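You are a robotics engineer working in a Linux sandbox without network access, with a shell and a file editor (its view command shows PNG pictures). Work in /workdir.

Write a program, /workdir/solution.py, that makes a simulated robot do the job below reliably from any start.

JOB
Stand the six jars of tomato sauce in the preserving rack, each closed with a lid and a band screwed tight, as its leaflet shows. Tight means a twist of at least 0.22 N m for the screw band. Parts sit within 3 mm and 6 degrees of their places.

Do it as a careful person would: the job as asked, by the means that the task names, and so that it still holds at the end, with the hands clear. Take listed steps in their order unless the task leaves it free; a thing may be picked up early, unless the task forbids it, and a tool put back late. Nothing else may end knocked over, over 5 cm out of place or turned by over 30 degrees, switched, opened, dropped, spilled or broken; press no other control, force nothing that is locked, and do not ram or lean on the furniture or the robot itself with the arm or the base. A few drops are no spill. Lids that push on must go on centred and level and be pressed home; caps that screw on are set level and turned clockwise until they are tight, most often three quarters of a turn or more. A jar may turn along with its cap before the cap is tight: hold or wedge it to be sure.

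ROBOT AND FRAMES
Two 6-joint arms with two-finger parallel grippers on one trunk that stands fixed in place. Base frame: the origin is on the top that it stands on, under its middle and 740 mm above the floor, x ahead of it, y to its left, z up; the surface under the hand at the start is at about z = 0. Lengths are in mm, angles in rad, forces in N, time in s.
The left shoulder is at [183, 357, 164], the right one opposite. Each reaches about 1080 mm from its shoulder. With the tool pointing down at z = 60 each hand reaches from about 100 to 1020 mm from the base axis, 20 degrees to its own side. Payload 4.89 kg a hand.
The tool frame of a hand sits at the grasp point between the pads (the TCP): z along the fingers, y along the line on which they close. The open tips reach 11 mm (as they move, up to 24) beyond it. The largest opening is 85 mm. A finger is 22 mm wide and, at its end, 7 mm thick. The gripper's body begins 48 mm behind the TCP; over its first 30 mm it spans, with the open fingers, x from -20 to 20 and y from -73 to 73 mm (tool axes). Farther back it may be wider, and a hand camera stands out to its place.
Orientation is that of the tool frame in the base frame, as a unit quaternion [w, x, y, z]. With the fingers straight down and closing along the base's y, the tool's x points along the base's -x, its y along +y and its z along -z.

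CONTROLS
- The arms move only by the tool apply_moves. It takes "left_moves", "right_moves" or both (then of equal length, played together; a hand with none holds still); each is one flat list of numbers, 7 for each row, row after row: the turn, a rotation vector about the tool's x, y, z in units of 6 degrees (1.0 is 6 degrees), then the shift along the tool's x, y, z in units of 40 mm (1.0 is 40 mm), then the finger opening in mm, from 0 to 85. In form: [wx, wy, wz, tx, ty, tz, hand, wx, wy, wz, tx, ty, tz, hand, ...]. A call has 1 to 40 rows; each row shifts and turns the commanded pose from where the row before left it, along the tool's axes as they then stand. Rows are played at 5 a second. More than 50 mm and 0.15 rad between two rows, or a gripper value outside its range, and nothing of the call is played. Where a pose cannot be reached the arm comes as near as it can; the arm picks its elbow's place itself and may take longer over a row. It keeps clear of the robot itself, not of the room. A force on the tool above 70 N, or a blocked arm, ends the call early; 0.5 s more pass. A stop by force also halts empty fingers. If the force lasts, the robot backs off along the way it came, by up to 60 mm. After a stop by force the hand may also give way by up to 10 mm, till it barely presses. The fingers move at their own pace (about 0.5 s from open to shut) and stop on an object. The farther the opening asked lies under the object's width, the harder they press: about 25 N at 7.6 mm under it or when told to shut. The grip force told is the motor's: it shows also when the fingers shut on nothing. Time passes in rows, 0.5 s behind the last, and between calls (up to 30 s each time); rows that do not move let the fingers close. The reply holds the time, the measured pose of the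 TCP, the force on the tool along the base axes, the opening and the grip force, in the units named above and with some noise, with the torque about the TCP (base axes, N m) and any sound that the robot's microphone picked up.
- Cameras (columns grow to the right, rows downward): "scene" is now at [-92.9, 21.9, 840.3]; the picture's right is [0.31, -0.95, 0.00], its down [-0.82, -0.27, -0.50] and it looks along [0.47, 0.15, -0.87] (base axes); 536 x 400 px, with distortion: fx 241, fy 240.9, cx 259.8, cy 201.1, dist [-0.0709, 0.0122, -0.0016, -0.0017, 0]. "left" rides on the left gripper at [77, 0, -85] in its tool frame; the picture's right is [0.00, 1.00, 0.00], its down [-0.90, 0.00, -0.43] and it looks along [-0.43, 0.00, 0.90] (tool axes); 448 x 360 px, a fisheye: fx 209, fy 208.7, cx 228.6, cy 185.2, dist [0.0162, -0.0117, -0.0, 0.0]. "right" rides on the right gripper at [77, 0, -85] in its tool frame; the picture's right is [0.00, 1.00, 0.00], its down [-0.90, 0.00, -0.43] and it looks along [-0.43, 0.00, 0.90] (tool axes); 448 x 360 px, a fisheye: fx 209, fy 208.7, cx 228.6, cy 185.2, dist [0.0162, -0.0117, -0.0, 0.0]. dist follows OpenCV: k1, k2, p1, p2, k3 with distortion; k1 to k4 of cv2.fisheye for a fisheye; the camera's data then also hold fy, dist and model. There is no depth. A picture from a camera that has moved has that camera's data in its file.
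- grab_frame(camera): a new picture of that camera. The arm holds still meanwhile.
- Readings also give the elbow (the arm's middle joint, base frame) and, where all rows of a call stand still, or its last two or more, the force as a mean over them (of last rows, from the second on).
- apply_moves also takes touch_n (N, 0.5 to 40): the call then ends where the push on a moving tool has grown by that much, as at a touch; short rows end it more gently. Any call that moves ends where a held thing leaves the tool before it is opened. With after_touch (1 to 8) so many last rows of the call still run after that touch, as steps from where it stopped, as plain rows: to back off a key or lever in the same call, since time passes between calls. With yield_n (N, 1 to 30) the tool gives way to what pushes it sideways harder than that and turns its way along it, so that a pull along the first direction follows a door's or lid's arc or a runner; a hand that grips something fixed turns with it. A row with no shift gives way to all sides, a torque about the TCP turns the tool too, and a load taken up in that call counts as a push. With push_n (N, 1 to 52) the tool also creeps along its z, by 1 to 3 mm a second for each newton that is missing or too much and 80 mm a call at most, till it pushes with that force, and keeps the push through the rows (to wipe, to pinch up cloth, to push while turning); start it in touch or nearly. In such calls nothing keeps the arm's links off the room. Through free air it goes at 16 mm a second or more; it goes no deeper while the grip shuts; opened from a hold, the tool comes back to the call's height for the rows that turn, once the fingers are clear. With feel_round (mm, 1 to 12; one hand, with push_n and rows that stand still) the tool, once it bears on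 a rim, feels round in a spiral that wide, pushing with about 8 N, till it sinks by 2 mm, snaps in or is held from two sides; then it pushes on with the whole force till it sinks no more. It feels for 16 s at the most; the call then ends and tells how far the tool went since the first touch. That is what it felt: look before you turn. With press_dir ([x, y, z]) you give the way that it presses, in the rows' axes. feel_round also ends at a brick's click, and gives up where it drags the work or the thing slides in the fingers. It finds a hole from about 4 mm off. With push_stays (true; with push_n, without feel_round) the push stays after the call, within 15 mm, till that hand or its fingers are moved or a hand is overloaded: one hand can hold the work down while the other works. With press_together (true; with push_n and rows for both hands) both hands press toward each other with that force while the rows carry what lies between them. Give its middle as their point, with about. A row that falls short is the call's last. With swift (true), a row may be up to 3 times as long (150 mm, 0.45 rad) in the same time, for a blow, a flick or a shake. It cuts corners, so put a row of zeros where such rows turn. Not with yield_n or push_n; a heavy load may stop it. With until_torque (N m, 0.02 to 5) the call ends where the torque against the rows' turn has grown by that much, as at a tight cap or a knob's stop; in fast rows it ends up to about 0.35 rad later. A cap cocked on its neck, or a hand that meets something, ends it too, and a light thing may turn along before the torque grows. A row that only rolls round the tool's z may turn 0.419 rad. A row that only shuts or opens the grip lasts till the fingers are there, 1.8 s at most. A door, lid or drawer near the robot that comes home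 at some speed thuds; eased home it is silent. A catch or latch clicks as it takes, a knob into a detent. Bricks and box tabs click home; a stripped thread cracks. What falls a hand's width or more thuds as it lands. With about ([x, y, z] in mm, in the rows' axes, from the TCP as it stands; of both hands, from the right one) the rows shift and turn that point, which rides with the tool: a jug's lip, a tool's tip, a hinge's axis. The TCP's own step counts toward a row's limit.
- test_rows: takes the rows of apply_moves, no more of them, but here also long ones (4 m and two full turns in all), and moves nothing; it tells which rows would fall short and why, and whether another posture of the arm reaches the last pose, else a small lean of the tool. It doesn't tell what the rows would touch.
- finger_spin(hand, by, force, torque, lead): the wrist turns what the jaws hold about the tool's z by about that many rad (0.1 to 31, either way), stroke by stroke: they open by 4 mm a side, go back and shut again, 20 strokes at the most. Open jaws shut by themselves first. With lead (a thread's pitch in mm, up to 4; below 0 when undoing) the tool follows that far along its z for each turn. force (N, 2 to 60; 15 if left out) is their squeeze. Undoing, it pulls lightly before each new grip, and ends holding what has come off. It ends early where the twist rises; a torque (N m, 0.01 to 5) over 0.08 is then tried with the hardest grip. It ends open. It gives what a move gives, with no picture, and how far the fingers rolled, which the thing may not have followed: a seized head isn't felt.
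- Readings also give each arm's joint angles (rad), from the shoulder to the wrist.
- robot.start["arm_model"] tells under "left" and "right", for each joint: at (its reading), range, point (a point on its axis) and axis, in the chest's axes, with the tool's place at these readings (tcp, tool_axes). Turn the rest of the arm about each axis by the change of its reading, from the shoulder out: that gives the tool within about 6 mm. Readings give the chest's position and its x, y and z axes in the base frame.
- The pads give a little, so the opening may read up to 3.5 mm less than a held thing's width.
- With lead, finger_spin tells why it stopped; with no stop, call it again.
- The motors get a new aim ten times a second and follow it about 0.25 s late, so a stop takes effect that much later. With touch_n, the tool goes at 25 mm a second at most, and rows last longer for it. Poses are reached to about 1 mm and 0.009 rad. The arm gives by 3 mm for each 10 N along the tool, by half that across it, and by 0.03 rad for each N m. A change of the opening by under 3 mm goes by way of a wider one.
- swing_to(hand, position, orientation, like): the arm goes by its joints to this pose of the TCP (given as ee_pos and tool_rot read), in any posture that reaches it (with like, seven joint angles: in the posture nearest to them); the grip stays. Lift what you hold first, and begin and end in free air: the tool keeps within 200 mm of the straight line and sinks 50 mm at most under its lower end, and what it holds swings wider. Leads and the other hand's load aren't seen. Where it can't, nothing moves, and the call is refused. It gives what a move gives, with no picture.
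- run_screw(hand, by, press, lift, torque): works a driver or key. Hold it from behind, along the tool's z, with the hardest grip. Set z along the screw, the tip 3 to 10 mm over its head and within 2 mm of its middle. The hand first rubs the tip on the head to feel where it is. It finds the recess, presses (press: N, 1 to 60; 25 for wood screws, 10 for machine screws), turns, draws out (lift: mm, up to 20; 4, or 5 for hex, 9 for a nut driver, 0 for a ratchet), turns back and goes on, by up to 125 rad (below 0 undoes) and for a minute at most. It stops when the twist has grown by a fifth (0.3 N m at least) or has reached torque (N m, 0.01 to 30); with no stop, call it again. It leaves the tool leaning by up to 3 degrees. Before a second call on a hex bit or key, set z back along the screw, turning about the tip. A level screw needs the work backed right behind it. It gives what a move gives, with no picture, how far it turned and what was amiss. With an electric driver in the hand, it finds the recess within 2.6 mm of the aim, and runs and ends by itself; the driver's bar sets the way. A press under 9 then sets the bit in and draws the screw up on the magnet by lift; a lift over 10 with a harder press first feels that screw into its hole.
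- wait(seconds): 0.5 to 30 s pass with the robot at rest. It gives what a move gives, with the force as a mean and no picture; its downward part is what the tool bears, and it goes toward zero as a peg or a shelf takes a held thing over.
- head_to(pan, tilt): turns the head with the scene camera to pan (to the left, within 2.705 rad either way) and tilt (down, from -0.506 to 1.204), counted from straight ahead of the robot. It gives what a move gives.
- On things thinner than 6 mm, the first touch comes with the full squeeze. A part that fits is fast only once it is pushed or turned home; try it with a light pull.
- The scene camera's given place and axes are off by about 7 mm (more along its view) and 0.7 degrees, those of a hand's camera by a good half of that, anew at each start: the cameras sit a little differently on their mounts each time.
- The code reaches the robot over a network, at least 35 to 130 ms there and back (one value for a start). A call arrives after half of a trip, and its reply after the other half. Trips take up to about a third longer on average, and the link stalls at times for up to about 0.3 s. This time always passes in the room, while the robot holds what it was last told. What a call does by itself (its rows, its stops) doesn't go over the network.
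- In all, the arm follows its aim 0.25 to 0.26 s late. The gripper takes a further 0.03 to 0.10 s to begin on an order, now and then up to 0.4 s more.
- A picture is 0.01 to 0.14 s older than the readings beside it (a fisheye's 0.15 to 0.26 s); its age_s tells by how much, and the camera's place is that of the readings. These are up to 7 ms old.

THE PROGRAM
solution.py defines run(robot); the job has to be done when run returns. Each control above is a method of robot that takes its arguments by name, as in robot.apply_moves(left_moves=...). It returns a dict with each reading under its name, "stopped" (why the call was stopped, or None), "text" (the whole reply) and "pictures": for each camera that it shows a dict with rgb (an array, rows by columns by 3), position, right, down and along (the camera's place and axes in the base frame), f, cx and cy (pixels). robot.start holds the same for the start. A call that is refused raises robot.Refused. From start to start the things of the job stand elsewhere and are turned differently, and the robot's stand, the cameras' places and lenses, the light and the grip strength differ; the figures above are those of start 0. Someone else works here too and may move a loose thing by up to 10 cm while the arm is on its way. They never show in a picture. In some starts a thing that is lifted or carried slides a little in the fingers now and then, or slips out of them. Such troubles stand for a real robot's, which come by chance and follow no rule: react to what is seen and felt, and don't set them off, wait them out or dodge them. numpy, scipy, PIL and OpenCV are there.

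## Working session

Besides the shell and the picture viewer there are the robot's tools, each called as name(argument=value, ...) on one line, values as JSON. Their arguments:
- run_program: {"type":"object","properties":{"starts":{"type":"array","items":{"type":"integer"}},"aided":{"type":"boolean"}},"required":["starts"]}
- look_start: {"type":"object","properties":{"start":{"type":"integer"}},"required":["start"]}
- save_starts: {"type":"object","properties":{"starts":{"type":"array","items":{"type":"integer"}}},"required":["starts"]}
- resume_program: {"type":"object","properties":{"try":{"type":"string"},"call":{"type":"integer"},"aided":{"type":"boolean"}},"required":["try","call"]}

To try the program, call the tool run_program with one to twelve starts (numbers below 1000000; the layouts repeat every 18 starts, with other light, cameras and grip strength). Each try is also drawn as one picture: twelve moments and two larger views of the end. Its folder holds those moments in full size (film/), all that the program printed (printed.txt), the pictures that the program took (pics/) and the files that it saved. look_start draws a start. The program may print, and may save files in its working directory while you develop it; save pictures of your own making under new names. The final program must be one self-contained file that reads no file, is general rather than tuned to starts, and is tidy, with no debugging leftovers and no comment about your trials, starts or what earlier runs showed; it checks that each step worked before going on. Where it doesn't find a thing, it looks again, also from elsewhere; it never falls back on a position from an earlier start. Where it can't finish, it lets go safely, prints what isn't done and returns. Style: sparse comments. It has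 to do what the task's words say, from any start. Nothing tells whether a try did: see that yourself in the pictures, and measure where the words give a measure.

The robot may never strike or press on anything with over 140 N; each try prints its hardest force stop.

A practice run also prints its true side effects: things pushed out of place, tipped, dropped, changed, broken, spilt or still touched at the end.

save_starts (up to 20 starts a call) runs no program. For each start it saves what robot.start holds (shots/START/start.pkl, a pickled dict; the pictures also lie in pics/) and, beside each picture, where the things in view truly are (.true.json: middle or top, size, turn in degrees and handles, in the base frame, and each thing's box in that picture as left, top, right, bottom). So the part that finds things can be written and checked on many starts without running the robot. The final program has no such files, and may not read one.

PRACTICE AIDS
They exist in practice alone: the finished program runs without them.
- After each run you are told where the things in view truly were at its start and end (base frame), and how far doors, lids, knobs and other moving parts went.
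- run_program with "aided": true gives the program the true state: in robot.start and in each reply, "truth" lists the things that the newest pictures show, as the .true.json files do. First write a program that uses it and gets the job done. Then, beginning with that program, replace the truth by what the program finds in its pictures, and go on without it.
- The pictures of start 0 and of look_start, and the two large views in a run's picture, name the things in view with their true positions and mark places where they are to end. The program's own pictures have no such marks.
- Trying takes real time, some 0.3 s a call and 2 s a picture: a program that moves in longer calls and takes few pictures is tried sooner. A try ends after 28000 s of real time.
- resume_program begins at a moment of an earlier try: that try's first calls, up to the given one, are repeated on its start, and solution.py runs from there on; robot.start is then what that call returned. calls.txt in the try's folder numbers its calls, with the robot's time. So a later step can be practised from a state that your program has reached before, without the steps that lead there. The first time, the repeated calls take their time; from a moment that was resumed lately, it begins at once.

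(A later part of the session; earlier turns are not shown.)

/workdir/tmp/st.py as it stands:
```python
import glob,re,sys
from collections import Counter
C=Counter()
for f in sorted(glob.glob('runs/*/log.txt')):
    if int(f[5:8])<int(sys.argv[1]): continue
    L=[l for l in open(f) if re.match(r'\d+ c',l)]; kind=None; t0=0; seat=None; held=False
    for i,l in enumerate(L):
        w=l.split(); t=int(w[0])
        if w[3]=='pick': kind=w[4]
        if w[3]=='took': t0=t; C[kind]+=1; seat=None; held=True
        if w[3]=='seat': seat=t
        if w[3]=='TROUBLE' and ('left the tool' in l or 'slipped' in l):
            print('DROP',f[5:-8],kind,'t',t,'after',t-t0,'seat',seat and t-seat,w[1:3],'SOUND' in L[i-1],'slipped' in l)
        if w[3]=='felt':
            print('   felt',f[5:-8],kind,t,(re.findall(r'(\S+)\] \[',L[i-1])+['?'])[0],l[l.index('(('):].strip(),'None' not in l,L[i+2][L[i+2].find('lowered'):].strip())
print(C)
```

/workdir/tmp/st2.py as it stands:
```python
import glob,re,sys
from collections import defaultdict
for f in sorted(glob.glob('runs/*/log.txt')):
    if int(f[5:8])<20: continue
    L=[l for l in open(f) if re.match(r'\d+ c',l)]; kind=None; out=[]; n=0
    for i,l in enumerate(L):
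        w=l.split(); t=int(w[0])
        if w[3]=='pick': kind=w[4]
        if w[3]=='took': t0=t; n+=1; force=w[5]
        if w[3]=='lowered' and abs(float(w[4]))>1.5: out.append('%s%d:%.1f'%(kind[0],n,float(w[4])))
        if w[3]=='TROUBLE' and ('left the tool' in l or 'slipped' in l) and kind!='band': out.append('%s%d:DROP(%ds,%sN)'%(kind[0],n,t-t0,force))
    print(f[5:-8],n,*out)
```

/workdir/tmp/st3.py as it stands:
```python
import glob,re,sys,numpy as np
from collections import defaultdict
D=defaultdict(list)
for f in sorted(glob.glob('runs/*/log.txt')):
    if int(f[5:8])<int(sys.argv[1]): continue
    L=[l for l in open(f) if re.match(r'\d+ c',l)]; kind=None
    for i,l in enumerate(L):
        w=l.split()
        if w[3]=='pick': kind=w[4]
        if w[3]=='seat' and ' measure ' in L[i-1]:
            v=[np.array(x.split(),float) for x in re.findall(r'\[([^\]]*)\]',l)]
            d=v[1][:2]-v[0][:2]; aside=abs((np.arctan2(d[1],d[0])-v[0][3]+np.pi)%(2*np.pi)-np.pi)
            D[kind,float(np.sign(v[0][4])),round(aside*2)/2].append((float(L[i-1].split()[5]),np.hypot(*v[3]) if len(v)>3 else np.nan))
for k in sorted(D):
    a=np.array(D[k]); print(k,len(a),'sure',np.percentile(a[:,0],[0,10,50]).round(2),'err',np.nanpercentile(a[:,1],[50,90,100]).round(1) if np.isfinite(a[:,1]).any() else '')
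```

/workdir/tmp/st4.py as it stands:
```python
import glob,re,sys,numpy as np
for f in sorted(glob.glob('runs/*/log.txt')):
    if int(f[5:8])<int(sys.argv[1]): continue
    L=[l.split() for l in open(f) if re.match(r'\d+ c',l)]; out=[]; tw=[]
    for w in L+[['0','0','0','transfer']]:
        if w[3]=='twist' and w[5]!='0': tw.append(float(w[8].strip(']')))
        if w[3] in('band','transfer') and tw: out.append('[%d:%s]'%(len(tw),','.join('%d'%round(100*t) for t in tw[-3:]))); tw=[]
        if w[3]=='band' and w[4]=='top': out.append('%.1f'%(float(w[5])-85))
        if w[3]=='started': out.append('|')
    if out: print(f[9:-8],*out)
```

```bash
cd /workdir; cp -r src tmp/src_030; python3 tmp/st4.py 30 | grep -v start67 | sed -E 's/\| [0-9.]+ /|/g'; python3 tmp/st3.py 30; python3 tmp/st2.py | grep ^030 | sed -E 's/ b[0-9]+:(4\.[4-9]|5\.[0-2])/ b/g'; python3 tmp/st.py 30; cat runs/030_*/log.txt | grep 'lid pressed' | awk '{printf "%.1f\n",$6}' | sort -n | uniq -c | tr '\n' ';'
```

```text
start57 |0.4 [6:32,27,27] |0.6 [10:28,28,24] |0.1 [4:30,30,29] |0.4 [6:27,37,30] |1.1 0.0 [3:27,26,28] |0.5 [5:31,36,28]
start58 |0.6 [6:30,27,31] |0.3 [5:34,22,30] |1.6 0.3 0.2 [7:23,27,27] |0.8 [7:29,27,27] |0.6 [10:26,24,28] |1.2 0.1 [3:34,31,29]
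start60 |0.3 [6:29,30,30] |0.5 [8:29,33,27] |0.4 [6:32,25,30] |1.4 0.3 [3:34,33,33] |1.1 0.3 [4:26,26,30] |1.1 0.3 [3:30,26,31]
start63 |1.1 0.1 [3:30,28,28] |0.4 [5:28,30,32] |0.5 [5:31,28,34] |1.2 0.2 [3:28,28,31] |0.6 [10:29,28,35] |0.4 [4:33,32,28]
start66 |0.3 0.5 [3:30,23,31] |1.7 0.1 [3:30,32,26] |0.8 [12:23,5,23] 0.0 [7:23,24,32] |0.5 [5:35,26,27] |0.6 [7:35,26,26] |1.1 0.1 [3:30,27,28]
start68 |0.3 [4:32,31,29] |1.4 0.2 [3:28,26,33] |0.6 [6:23,33,26] |0.5 [4:27,30,40] |0.7 [5:32,36,28] |1.1 0.3 [3:39,28,31]
start69 |1.7 0.3 [3:31,33,28] |0.6 [4:29,31,31] |1.4 0.0 [3:29,33,35] |0.8 [6:33,25,34] |0.6 [8:29,27,30] |0.8 [9:28,25,31]
start70 |1.8 0.2 [12:26,23,30] |0.9 [7:35,29,33] |0.4 [12:24,30,25] 0.0 [7:29,25,26] |0.7 [7:31,31,33] |1.0 0.9 [7:29,23,30] |1.6 0.1 [3:27,27,36]
start71 |0.6 [4:28,33,33] |0.7 [6:30,25,29] |1.7 0.2 [3:29,26,27] |0.4 [6:29,26,31] |0.6 [5:24,30,33] |1.6 0.3 [5:26,24,30]
start72 |3.9 0.4 [5:20,23,38] |1.7 0.4 [8:23,29,24] |1.5 0.0 0.2 [5:22,26,39] |1.1 0.2 [3:32,38,32] |1.1 0.4 [3:29,30,26] |0.4 [6:25,24,33]
('band', 0.0, 0.0) 17 sure [0.37 0.47 0.51] err [1.  1.3 1.6]
('band', 0.0, 0.5) 14 sure [0.39 0.44 0.52] err [1.  1.7 1.9]
('band', 0.0, 1.0) 31 sure [0.29 0.44 0.54] err [1.  1.6 1.9]
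('jar', -1.0, 0.0) 1 sure [0.48 0.48 0.48] err [0.4 0.4 0.4]
('jar', 0.0, 0.0) 21 sure [0.34 0.48 0.7 ] err [1.  1.7 2.6]
('jar', 0.0, 0.5) 26 sure [0.49 0.56 0.72] err [0.8 1.3 1.6]
('jar', 1.0, 0.0) 4 sure [0.73 0.74 0.8 ] err [1.2 1.6 1.7]
('jar', 1.0, 0.5) 8 sure [0.61 0.63 0.72] err [0.9 1.6 1.6]
('jar', 1.0, 1.0) 1 sure [0.76 0.76 0.76] err [0.6 0.6 0.6]
('lid', -1.0, 1.0) 1 sure [0.41 0.41 0.41] err [1.8 1.8 1.8]
('lid', 0.0, 0.0) 42 sure [0.46 0.5  0.54] err [0.9 1.6 1.9]
('lid', 0.0, 0.5) 10 sure [0.45 0.47 0.51] err [1.  1.5 1.9]
('lid', 1.0, 0.0) 6 sure [0.53 0.54 0.57] err [1.  1.7 2.1]
('lid', 1.0, 1.0) 1 sure [0.49 0.49 0.49] err [2.3 2.3 2.3]
030_start57 20 l10:2.2 l11:1.8 b14:-4.8 b15:2.1 b18:3.2 b
030_start58 20 l7:2.1 l8:1.9 l9:2.4 l10:2.0 l11:2.7 b b16:4.2 b20:2.8
030_start60 20 l7:1.7 l8:1.6 b b
030_start63 20 j1:13.8 j2:13.7 l7:1.8 l8:2.0 l10:2.4 l11:1.8 l12:2.1 b13:4.3 b b20:-4.4
030_start66 20 j4:13.0 j5:13.5 j5:DROP(15s,41.2N) l8:2.8 l9:1.6 l11:1.6 l13:3.1 b b
030_start68 20 l9:2.4 l10:3.3 l11:2.2 b
030_start69 20 l8:1.6 l9:1.7 l10:2.1 l11:1.9 b13:3.9 b b b
030_start70 19 l7:2.1 l8:3.8 l9:2.4 l10:1.6 l11:2.0 b b b15:4.0 b16:3.3 b b
030_start71 21 j1:13.0 j2:13.1 l8:1.9 l9:2.6 l11:2.2 l13:2.4 b b b16:2.2 b19:4.3 b21:4.3
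030_start72 18 l7:1.8 l8:1.9 l9:1.8 l11:2.7 b b14:5.4 b b b
DROP 030_start66 jar t 196 after 15 seat 8 ['c168', 'p22'] False True
Counter({'band': 75, 'jar': 62, 'lid': 61})
      3 0.4;      6 0.5;     19 0.6;     14 0.7;     14 0.8;      4 0.9;
```

```bash
cd /workdir && for s in 66 71; do echo "== $s"; grep -E '^[0-9]+ c' runs/030_start$s/log.txt | grep -vE ' (twist|no room) ' | grep -B8 -A4 -E 'TROUBLE' | sed -E 's/stopped in row.*tool got/T/; s/ 0\.00\]/]/g' | cut -c1-130 | head -34; done;  for s in 58 72; do grep -B2 -A1 'passed its limit' runs/030_start$s/log.txt | cut -c1-120; done
```

```text
== 66
179 c154 p21 settle [0.60 -0.23 0.90] [0.20 0.67 0.20] [-0.10 -0.53 -0.30] [-0.40 0.37 -0.20]
181 c156 p21 took 51.6 41.2 [-1.30 -0.30 0.40] [-0.78 -0.00 62.10]
188 c161 p22 measure 0.021 0.939 [-1.60 0.70]
188 c161 p22 seat 5 [365.83 -7.53 66.00 -0.69] [418.30 -50.79 96.00 -0.69] ([-1.60 0.70] [-0.01 0.28])
194 c166 p22 settle [1.07 1.84 2.30] [-0.23 -0.06 -2.40] [-0.13 0.14 0.10] [-0.13 0.14 0.10]
195 c167 p22 touch T [362.90 -6.80 80.60] [0.70 -0.10 -1.30]
196 c168 p22 touch T [362.70 -8.10 79.60] [0.80 -0.30 -0.20]
196 c168 p22 lowered 13.5 [-0.93 -1.76 13.50]
196 c168 p22 TROUBLE the jar has slipped in the fingers
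202 c172 p22 touch T [450.00 -49.80 75.50] [1.10 -0.20 -0.60]
246 c209 p30 locate 3.49 0.719 3.16 (0.166 0.152 0.165 0.205 0.192 0.361)
246 c209 p30 survey 8 640.0 790.0 [310.85 34.39] 20 (2 6 6) [0.00 0.00 -0.01 -3.68 -2.14 5.12] [-0.00 0.01 0.00 2.88 -2.19 1.73]
246 c209 p30 transfer right 0 5.96 [449.03 -50.15 62.00 0.52] Place(at=array([363.32,  -9.64,   0.  ]), slot=5)
== 71
321 c280 p34 lowered 2.6 [-1.40 0.02 2.60]
326 c284 p34 touch T [292.80 25.50 107.20] [-0.30 0.60 1.20]
326 c284 p34 lid pressed 0.7
328 c285 p34 transfer left 0 4.9 [504.36 -140.51 26.00 -1.05] Place(at=array([362.17, 121.58,   0.  ]), slot=0)
331 c289 p35 pick lid [504.36 -140.51] [0.20 0.50] 0.76 [0.56 0.99]
336 c294 p36 last lid [0.00 -0.70] 0.8 [0.56 0.29]
340 c298 p36 settle [-0.46 -0.69 1.40] [0.54 -0.09 -0.80] [-0.96 0.91 -1.00] [0.24 -0.09 0.30]
342 c300 p36 took 28.5 0.1 [-0.60 0.40 0.10] [0.17 -0.00 26.30]
345 c302 p36 TROUBLE the fingers have missed a lid
387 c337 p44 locate 3.1 0.641 2.68 (0.143 0.129 0.146 0.172 0.122 0.224)
387 c337 p44 survey 8 690.0 740.0 [297.97 92.80] 25.5 (0 3 6) [0.00 0.00 -0.01 -2.19 -0.40 0.57] [0.00 -0.00 0.01 2.35 -1.05 10.89
387 c337 p44 transfer right 0 5.1 [98.34 -148.00 26.00 1.05] Place(at=array([303.34, 161.09,   0.  ]), slot=1)
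392 c341 p45 pick lid [98.34 -148.00] [0.50 0.20] 0.739 [0.84 0.20]
695 c547 p59 band top 85.3 5.8 [-0.51 -0.20]
697 c548 p59 twist 18 0 [0.11 0.12 0.02] [-3.50 2.80 17.60] [219.00 119.10 108.50] 28.9
699 c549 p59 STOPPED stopped in row 5 (left hand): the force on the tool passed its limit at 70 N (the readings are from
699 c549 p59 twist 35 0 [0.04 -0.04 -0.04] [-1.20 -0.80 2.30] [219.30 119.00 108.70] 28
741 c595 p63 twist 18 0 [-0.01 0.12 -0.01] [-4.50 2.00 17.50] [328.40 211.70 108.30] 28.7
743 c596 p63 twist 35 0 [-0.30 0.37 0.04] [-8.20 -3.30 33.40] [327.50 210.10 107.40] 30
744 c597 p63 STOPPED stopped in row 5 (left hand): the force on the tool passed its limit at 70 N (the readings are from
744 c597 p63 twist 52 0 [0.04 -0.05 0.03] [0.10 -0.20 6.90] [327.90 208.90 108.40] 27.6
```

```bash
cd /workdir && cat build.sh && wc -l src/*.py && cat src/f_job.py
```

```text
#!/bin/bash
cd /workdir/src
F="a_head.py b_view.py b2_see.py c_arm.py c2_bench.py c3_rack.py d_drive.py e_plan.py f_job.py"
if [ "$1" = final ]; then cat $F | grep -v '#dev$' > ../solution.py; else cat $F x_dev.py $@ > ../solution.py; fi
python3 -m py_compile ../solution.py
   29 src/a_head.py
  216 src/b2_see.py
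   51 src/b_view.py
   35 src/c2_bench.py
   92 src/c3_rack.py
  176 src/c_arm.py
  109 src/d_drive.py
  267 src/e_plan.py
  414 src/f_job.py
   12 src/x_base.py
   66 src/x_dev.py
   17 src/x_exp.py
   64 src/x_survey.py
 1548 total


# ---------------------------------------------------------------- the job

THREAD_LEAD, BAND_TOP, TIGHT, TWIST_MARGIN, HARD_PRESS = 4., 85., .22, .24, 52.
TIP_OPENING, TIP_LENGTH, SIDE_GIVE = 28., 23.5, .15
CARRY_HEIGHT, CLOSE_LOOKS, MOST_TRIES = 26., 3, 7


class Job:
    def __init__(self, robot):
        self.robot, self.driver = robot, Driver(robot)
        self.planner = Planner(self.driver)
        self.room, self.rack = self.planner.room, self.planner.rack
        self.mounts = {arm.name: np.zeros(6) for arm in self.driver.arms}
        self.close_looks = dict.fromkeys(self.mounts, 0)
        self.tints, self.landmarks, self.walls = {}, [], np.zeros(2)
        self.band_tops, self.unfastened = np.full(6, BAND_TOP + 4), set()

    def picture(self, arm):
        self.driver.move(arm, [arm.pose] * 2)
        return View(self.robot.grab_frame(camera=arm.name)['pictures'][arm.name], self.mounts[arm.name])

    def look(self, arm):
        view = self.picture(arm)
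        classify(view, self.tints[arm.name])
        return view

    def reach(self, arm, goal):
        """Goes to the goal if there is a way."""
        self.driver.catch_up(arm)
        corners = self.planner.route(arm, arm.unwound(goal))
        if corners is not None:
            self.driver.follow(arm, corners, 45 if arm.held is None else 30)
        return corners is not None

    def go(self, arm, goal):
        if not self.reach(arm, goal):
            raise Trouble(f'the {arm.name} hand finds no way')

    def park(self, arm, bearing=0.):
        goal = arm.parked(bearing)
        if np.linalg.norm(arm.pose[:3] - goal[:3]) > 10 and not self.reach(arm, goal):
            other = self.driver.other(arm)
            self.go(other, other.parked(0))
            self.go(arm, goal)

    def first_glance(self):
        view = View(self.robot.start['pictures']['scene'], np.zeros(6))
        classify(view, wood_tint([view]))
        for arm in self.driver.arms:
            blank_out(view, np.concatenate(arm.body(arm.pose[None])[:2], 1)[0])
        left_wall, self.room.back_wall = find_walls(bare_bench(view), 10)
        self.room.left_wall = max(left_wall, self.driver.arms[0].base[1] + 100)

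    def tour(self, shift):
        """Pictures of the whole bench from both hands."""
        self.room.set_heights(np.where(level_grid(Room.X, Room.Y)[..., 0] > 420, 240., 110.))
        stations = {'left': ((540, 230, -1.), (330, 240, 1.2), (520, 560, 1.3), (290, 520, -1.4)),
                    'right': ((540, 800, 1.), (300, 700, -.9), (330, 1000, 1.3))}
        views = []
        for arm in self.driver.arms:
            self.park(self.driver.other(arm))
            self.driver.grip(arm, 85.)
            own = [self.picture(arm)] if arm.pose[2] > 500 else []
            for x, from_wall, yaw in stations[arm.name]:
                y = np.clip(self.room.left_wall - from_wall, -400, arm.base[1] + 560)
                if self.reach(arm, np.r_[np.array([x, y]) + self.planner.random.normal(0, shift, 2), 340, yaw, .3]):
                    own.append(self.picture(arm))
                    classify(own[-1], wood_tint(own))
                    self.room.left_wall = max(self.room.left_wall, find_walls(bare_bench(own[-1]))[0])
            if not own:
                raise Trouble(f'the {arm.name} hand gets no view of the bench')
            self.tints[arm.name] = wood_tint(own)
            for view in own:
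                classify(view, self.tints[arm.name])
            views += own
        return views

    def survey(self, shift=0.):
        """Finds the rack, the loose parts and whatever else is in the way."""
        views, rack = self.tour(shift), self.rack
        kinds = STEPS if any(rack.filled) else (*STEPS, RACK)
        groups = gather([seen for view in views for kind in kinds for seen in detect(view, kind)])
        if not self.landmarks and len(groups) > 5:
            calibrate(groups, list(self.mounts.values()))
            groups = gather([seen for view in views for kind in kinds for seen in detect(view, kind)])
            calibrate(groups, list(self.mounts.values()))
        self.landmarks += groups
        found = [Part(group[0].kind, np.median([seen.again() for seen in group], 0), group) for group in groups]
        rack.at = next((part.at for part in found if part.kind is RACK), rack.at)
        if rack.at is None or not any(rack.locate(view)
                                      for view in sorted(views, key=lambda view: apart(view.position, rack.at))):
            raise Trouble('the rack is not to be seen')
        loose = [[part for part in found if part.kind is kind and apart(part.at, rack.at) > 110] for kind in STEPS]
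        self.planner.parts = [part for step, parts in enumerate(loose)
                              for part in parts[:sum(count <= step for count in rack.filled)]]
        bare = np.any([bare_bench(view) for view in views], 0)
        known = [post[:3] for post in self.planner.posts()] + [[*arm.base[:2], 100] for arm in self.driver.arms]
        self.walls = np.maximum(self.walls, find_walls(bare))
        self.room.left_wall, self.room.back_wall = self.walls
        self.room.set_heights(guess_heights(bare, np.array(known + [[0, 0, 66]]) + [0, 0, 24]))
        note('survey', len(views), self.room.left_wall, self.room.back_wall, rack.at, np.degrees(rack.turn), [sum(p.kind is k for p in self.planner.parts) for k in STEPS], *self.mounts.values())  #dev

    def refine_mounts(self, arm, view):
        """Adds what a hand sees from close by to the calibration of its camera."""
        if self.close_looks[arm.name] < CLOSE_LOOKS:
            self.close_looks[arm.name] += 1
            for part in self.planner.parts:
                seen = fit(view, part.kind, part.at, 3)
                if part.sightings and seen and seen.support > .6 and apart(seen.at, part.at) < 4:
                    part.sightings.append(seen)
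            calibrate(self.landmarks, list(self.mounts.values()))

    def find_rack(self, arm):
        self.driver.rise(arm, 200)
        for aside in (0, 1, -1, 2, -2):
            pose = np.r_[self.rack.at, arm.bearing(self.rack.at)[0] + aside, arm.pose[4]]
            if self.reach(arm, pose - np.r_[frames(pose) @ [77, 0, 270], 0, 0]):
                view = self.look(arm)
                if self.rack.locate(view):
                    note('rack found', self.rack.at, np.degrees(self.rack.turn))  #dev
                    return view
        raise Trouble('the rack is not to be seen')

    def recount(self):
        """Looks in the rack for a part that is missing from the bench."""
        step = min(self.rack.filled)
        if step < 3 and sum(part.kind is STEPS[step] for part in self.planner.parts) < self.rack.filled.count(step):
            arm = min(self.driver.arms, key=lambda arm: apart(arm.base, self.rack.at))
            self.park(self.driver.other(arm))
            view = self.find_rack(arm)
            for place in self.planner.slots(STEPS[step]):
                if self.rack.shows_more(view, place.slot):
                    note('found in the rack', place.slot)  #dev
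                    self.count_in(place.slot, self.rack.jar(place.slot))

    def count_in(self, slot, at):
        if self.rack.filled[slot]:
            self.unfastened.add(slot)
        self.rack.fill(slot, at)

    def holds_well(self, arm):
        return abs(self.driver.read(arm, 'opening') - 2 * arm.held.kind.radius + .6) < 2.8

    def check_grip(self, arm):
        if not self.holds_well(arm):
            raise Trouble(f'the {arm.held.kind.name} has slipped in the fingers')

    def pick(self, arm, part, pose):
        driver, kind, grip = self.driver, part.kind, GRIPS[part.kind]
        self.planner.tried.append((arm, kind, pose))
        arm.opening = grip.wide
        self.go(arm, self.planner.viewpoint(arm, self.planner.hover(arm, pose)))
        view = self.look(arm)
        self.refine_mounts(arm, view)
        at, sure = search(lambda places: outline_match(view, kind, places), part.at, 8.4)
        note('pick', kind.name, part.at, at - part.at, sure, truth_error(kind, at))  #dev
        if sure < SURE or apart(at, part.at) > 8:
            raise Trouble(f'a {kind.name} is no longer where it was')
        part.at, part.sightings = at, None
        pose = holding(kind, part.at, *pose[3:])
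        self.go(arm, self.planner.hover(arm, pose))
        driver.follow(arm, [raised(pose, kind.height - grip.z + 17)], 25)
        view = self.look(arm)
        at, sure = search(lambda places: outline_match(view, kind, places), part.at, 8.4)
        note('last', kind.name, at - part.at, sure, truth_error(kind, at))  #dev
        if sure < .15 or apart(at, part.at) > 8:
            raise Trouble(f'a {kind.name} is no longer between the fingers')
        driver.follow(arm, [pose], 15)
        driver.settle(arm, pose)
        driver.grip(arm, 2 * kind.radius - 14)
        driver.move(arm, [pose] * 2)
        self.planner.parts.remove(part)
        arm.take(part, *driver.measured(arm))
        note('took', driver.read(arm, 'opening'), driver.read(arm, 'finger_force'), driver.read(arm, 'ft_force'), arm.foot)  #dev
        if not self.holds_well(arm):
            self.let_go(arm)
            raise Trouble(f'the fingers have missed a {kind.name}')
        driver.rise(arm, pose[2] + CARRY_HEIGHT, 16)
        self.check_grip(arm)

    def over(self, arm, foot, pose):
        """The pose, turned like this one, that brings the held part's foot to this place."""
        return np.r_[foot - frames(pose) @ arm.foot, pose[3:]]

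    def lower(self, arm, pose, entry):
        """Lowers the held part till it stands; pose is where that should be, entry how far above it may catch."""
        driver = self.driver
        self.go(arm, raised(pose, entry + 14))
        driver.follow(arm, [raised(pose, entry + 4)])
        driver.settle(arm, raised(pose, entry + 4))
        high = driver.touch(arm, pose[2] - 9, 5) - pose[2]
        if high > entry - 2:
            high = driver.touch(arm, pose[2] - 9, 14) - pose[2]
        if high > entry - 2:
            driver.feel_in(arm)
            high = driver.touch(arm, pose[2] - 9, 5) - pose[2]
        note('lowered', high, driver.read(arm, 'ee_pos') - pose[:3])  #dev
        self.check_grip(arm)
        if not -9 < high <= entry - 2:
            raise Trouble(f'the {arm.held.kind.name} does not go into its place')

    def foot_of(self, arm):
        position, axes = self.driver.measured(arm)
        return (position + axes @ arm.foot) * [1, 1, 0]

    def let_go(self, arm):
        opening = GRIPS[arm.held.kind].loose
        arm.drop()
        self.driver.grip(arm, opening)
        self.driver.rise(arm, self.planner.hover(arm, arm.pose)[2], 20)

    def set_down(self, arm, spots):
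        """Stands the held part on the first of the spots that it can be brought to, or else where it is."""
        part = arm.held
        for spot in spots:
            poses, cost = self.planner.holds(arm, part.kind, spot, (arm.held_pitch,))
            if np.isfinite(cost[0]) and self.reach(arm, self.over(arm, spot.at + 32 * UP, poses[0])):
                break
        self.driver.touch(arm, self.over(arm, -6 * UP, arm.pose)[2], 5)
        part.at = self.foot_of(arm)
        self.let_go(arm)
        self.planner.parts.append(part)

    def aim_at_slot(self, arm):
        """Brings the held part up to the rack and measures the place where it is to go."""
        kind, grip, overviews = arm.held.kind, GRIPS[arm.held.kind], []
        for _ in range(3):
            options = [(place, *self.planner.holds(arm, kind, place, (arm.held_pitch,)))
                       for place in self.planner.slots(kind)]
            place, poses, cost = min(options, key=lambda option: option[2][0] + apart(option[0].at, arm.pose) / 200)
            if not np.isfinite(cost[0]):
                break
            self.go(arm, self.planner.viewpoint(arm, raised(poses[0], grip.entry - grip.seat + 14)))
            self.check_grip(arm)
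            for view in (self.look(arm), *overviews):
                at = self.rack.measure(view, place.slot)
                note('seat', place.slot, poses[0], arm.pose, at is not None and (at - place.at, truth_error(kind, at, True)))  #dev
                if at is not None:
                    self.planner.tried.append((arm, kind, poses[0]))
                    return place.slot, self.over(arm, at + grip.seat * UP, poses[0])
            overviews = [self.find_rack(arm)]
        raise Trouble(f'no place in the rack is found for the {kind.name}')

    def fit_part(self, arm):
        kind, grip = arm.held.kind, GRIPS[arm.held.kind]
        slot, pose = self.aim_at_slot(arm)
        self.lower(arm, pose, grip.entry - grip.seat)
        if kind is BAND:
            self.start_thread(arm, slot)
        self.count_in(slot, self.foot_of(arm))
        self.let_go(arm)
        if kind is LID:
            self.press_lid(arm, slot)

    def press_lid(self, arm, slot):
        driver = self.driver
        corner = frames(arm.pose) @ [-FINGER_SIDE * np.sign(round(arm.pose[4], 1)), 0, TIP_LENGTH]
        pose = np.r_[self.rack.jar(slot) + (GRIPS[LID].seat + LID.height) * UP - corner, arm.pose[3:]]
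        arm.opening = 16.
        driver.follow(arm, [raised(pose, 11)])
        high = driver.touch(arm, pose[2] - 6, 12) - pose[2]
        if high > 2.5:
            driver.feel_in(arm)
            high = driver.touch(arm, pose[2] - 6, 12) - pose[2]
        note('lid pressed', high)  #dev
        driver.rise(arm, pose[2] + 35, 12)
        if not -1.5 < high < 2.5:
            raise Trouble('a lid does not sit home')
        self.unfastened.remove(slot)

    def start_thread(self, arm, slot):
        """Turns the held band onto the thread as far as there is room."""
        poses = arm.pose - np.arange(25)[:, None] * [0, 0, 0, .1, 0]
        room = self.planner.clearance(arm, without=Place(arm.pose, slot), opening=GRIPS[BAND].loose, load=NO_LOAD)
        self.driver.play(arm, poses[:1 + np.cumprod(room(poses[1:]) > 1).sum():2], push_n=6)
        self.driver.catch_up(arm)
        note('started', arm.pose, arm.pose[2] - arm.foot[2] + BAND.height, self.driver.read(arm, 'ft_force'), self.driver.read(arm, 'ft_torque'))  #dev

    def twist_hard(self, arm, room, margin):
        """Holds the jar by pressing it onto the rack, and turns; True once the band has taken the full twist.

        The readings are noisy: the fewer there are, the farther their mean has to lie above what is asked."""
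        driver, level, twists, tight = self.driver, arm.pose[2], [], False
        for push, turn in [(18, 0), (35, 0), (HARD_PRESS, 0)] + [(HARD_PRESS, .3)] * int(min(room, 3.7) / .3):
            relieved = arm.pose + np.r_[SIDE_GIVE * driver.read(arm, 'ft_force')[:2], 0, 0, 0]
            stopped = driver.play(arm, np.linspace(relieved, relieved - [0, 0, 0, turn, 0], 5), push_n=push)
            note('twist', push, turn, driver.read(arm, 'ft_torque'), driver.read(arm, 'ft_force'), driver.read(arm, 'ee_pos'), driver.read(arm, 'opening'))  #dev
            if stopped or driver.read(arm, 'ee_pos')[2] < level - 7:
                break
            twists.append(driver.read(arm, 'ft_torque')[2])
            tight = any(np.mean(twists[-n:]) > TIGHT + margin / n for n in range(3, len(twists) - 2))
            if tight:
                break
        driver.play(arm, [arm.pose] * 3, push_n=8)
        return tight

    def screw_down(self, arm, slot):
        """Turns the band by its top with the fingertips, first lightly till it is down, then hard."""
        driver = self.driver
        above = np.r_[self.rack.jar(slot) + (BAND_TOP + TIP_LENGTH + 16) * UP, 0, 0]
        arm.opening = TIP_OPENING
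        first, last = self.planner.sweep(arm, slot, raised(above, -19))
        above[3] = first
        if apart(arm.pose, above) > 5 or not last - .1 < arm.pose[3] < first + .1 or abs(arm.pose[4]) > .05:
            self.go(arm, above)
        for stroke in range(10):
            driver.follow(arm, [np.r_[above[:3], arm.pose[3], 0]])
            driver.roll(arm, first - arm.pose[3])
            at = self.rack.measure(self.look(arm), slot, band_top=self.band_tops[slot])
            note('band seen', slot, at is not None and (at[:2] - above[:2], truth_error(BAND, at, True)))  #dev
            if at is None:
                raise Trouble('a band is not where it was put')
            above[:2] = at[:2]
            near = raised(above, -10 if self.band_tops[slot] < BAND_TOP + 2 else -3)
            driver.follow(arm, [near])
            driver.settle(arm, near)
            top = driver.touch(arm, above[2] - 22) - TIP_LENGTH
            note('band top', top, first - last, driver.read(arm, 'ee_pos')[:2] - at[:2])  #dev
            if not BAND_TOP - 3 < top < BAND_TOP + 12:
                raise Trouble('a band is not on its thread')
            if top > BAND_TOP + 1:
                turn = 2 * np.pi * (top - BAND_TOP) / THREAD_LEAD + .4
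                driver.roll(arm, -min(turn, first - last), .3, push_n=8)
                note('ran', turn, driver.read(arm, 'ee_pos'), driver.read(arm, 'ft_force'), driver.read(arm, 'ft_torque'))  #dev
                top = driver.read(arm, 'ee_pos')[2] - TIP_LENGTH
            elif self.twist_hard(arm, first - last, TWIST_MARGIN / max(stroke, 1) ** .7):
                self.unfastened.remove(slot)
            self.band_tops[slot] = top
            driver.catch_up(arm)
            driver.rise(arm, above[2], 8)
            if slot not in self.unfastened:
                return
        raise Trouble('a band does not get tight')

    def fasten(self, slot):
        arm, park, pose = self.planner.turner(slot)
        self.park(self.driver.other(arm), park)
        if self.rack.filled[slot] == 3:
            self.screw_down(arm, slot)
        else:
            self.go(arm, raised(pose, 35))
            self.press_lid(arm, slot)

    def next_step(self):
        """Does the next thing that the leaflet asks for."""
        self.planner.fence(min(self.rack.filled) > 0)
        if self.unfastened:
            self.fasten(min(self.unfastened))
            return
        transfer = self.planner.fetch_in() if set(self.rack.filled) == {1} else None
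        transfer = transfer or self.planner.next_transfer(STEPS[min(self.rack.filled)])
        arm = transfer.arm
        note('transfer', arm.name, transfer.park, transfer.cost, transfer.pick, transfer.place)  #dev
        self.park(self.driver.other(arm), transfer.park)
        self.pick(arm, transfer.part, transfer.pick)
        if transfer.place.slot is None:
            self.set_down(arm, [transfer.place])
        else:
            self.fit_part(arm)

    def free_hands(self):
        """Sets down what is held and lifts the hands off the work."""
        for arm in self.driver.arms:
            self.driver.catch_up(arm)
            if arm.held and self.driver.read(arm, 'opening') > 2 * arm.held.kind.radius - 11:
                self.driver.rise(arm, arm.pose[2] + 25)
                self.set_down(arm, self.planner.spots(arm.pose))
            arm.drop()
            self.driver.rise(arm, TRAVEL_Z + 20, 12)

    def to_do(self):
        """What is not done yet, with the number of jars that it is missing for."""
        counts = [sum(count <= step for count in self.rack.filled) for step in range(3)]
        loose = [sum(self.rack.filled[slot] == count for slot in self.unfastened) for count in (2, 3)]
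        return {'jars to stand in the rack': counts[0], 'lids to lay on': counts[1],
                'lids to press home': counts[1] + loose[0], 'bands to put on': counts[2],
                'bands to tighten': counts[2] + loose[1]}

    def work(self):
        self.first_glance()
        tries, sure = 0, False
        while left := sum(self.to_do().values()):
            try:
                if not sure:
                    self.free_hands()
                    self.survey(25. * (tries > 1))
                    self.recount()
                sure = True
                self.next_step()
            except (Trouble, self.robot.Refused) as trouble:
                print(f'{trouble}; looking again')
                note('TROUBLE', trouble)  #dev
                sure = False
            tries = 0 if sum(self.to_do().values()) < left else tries + 1
            if tries > MOST_TRIES:
                raise Trouble('no further step succeeds')

    def finish(self):
        self.free_hands()
        for arm in sorted(self.driver.arms, key=lambda arm: arm.pose[2]):
            self.park(arm)


def run(robot):
    job = Job(robot)
    for stage in (job.work, job.finish):
        try:
            stage()
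        except (Trouble, robot.Refused) as trouble:
            print(f'Giving up: {trouble}')
    left = ', '.join(f'{count} {what}' for what, count in job.to_do().items() if count)
    print(f'Not done: {left}.' if left else 'All six jars stand in the rack, closed and tight.')
```

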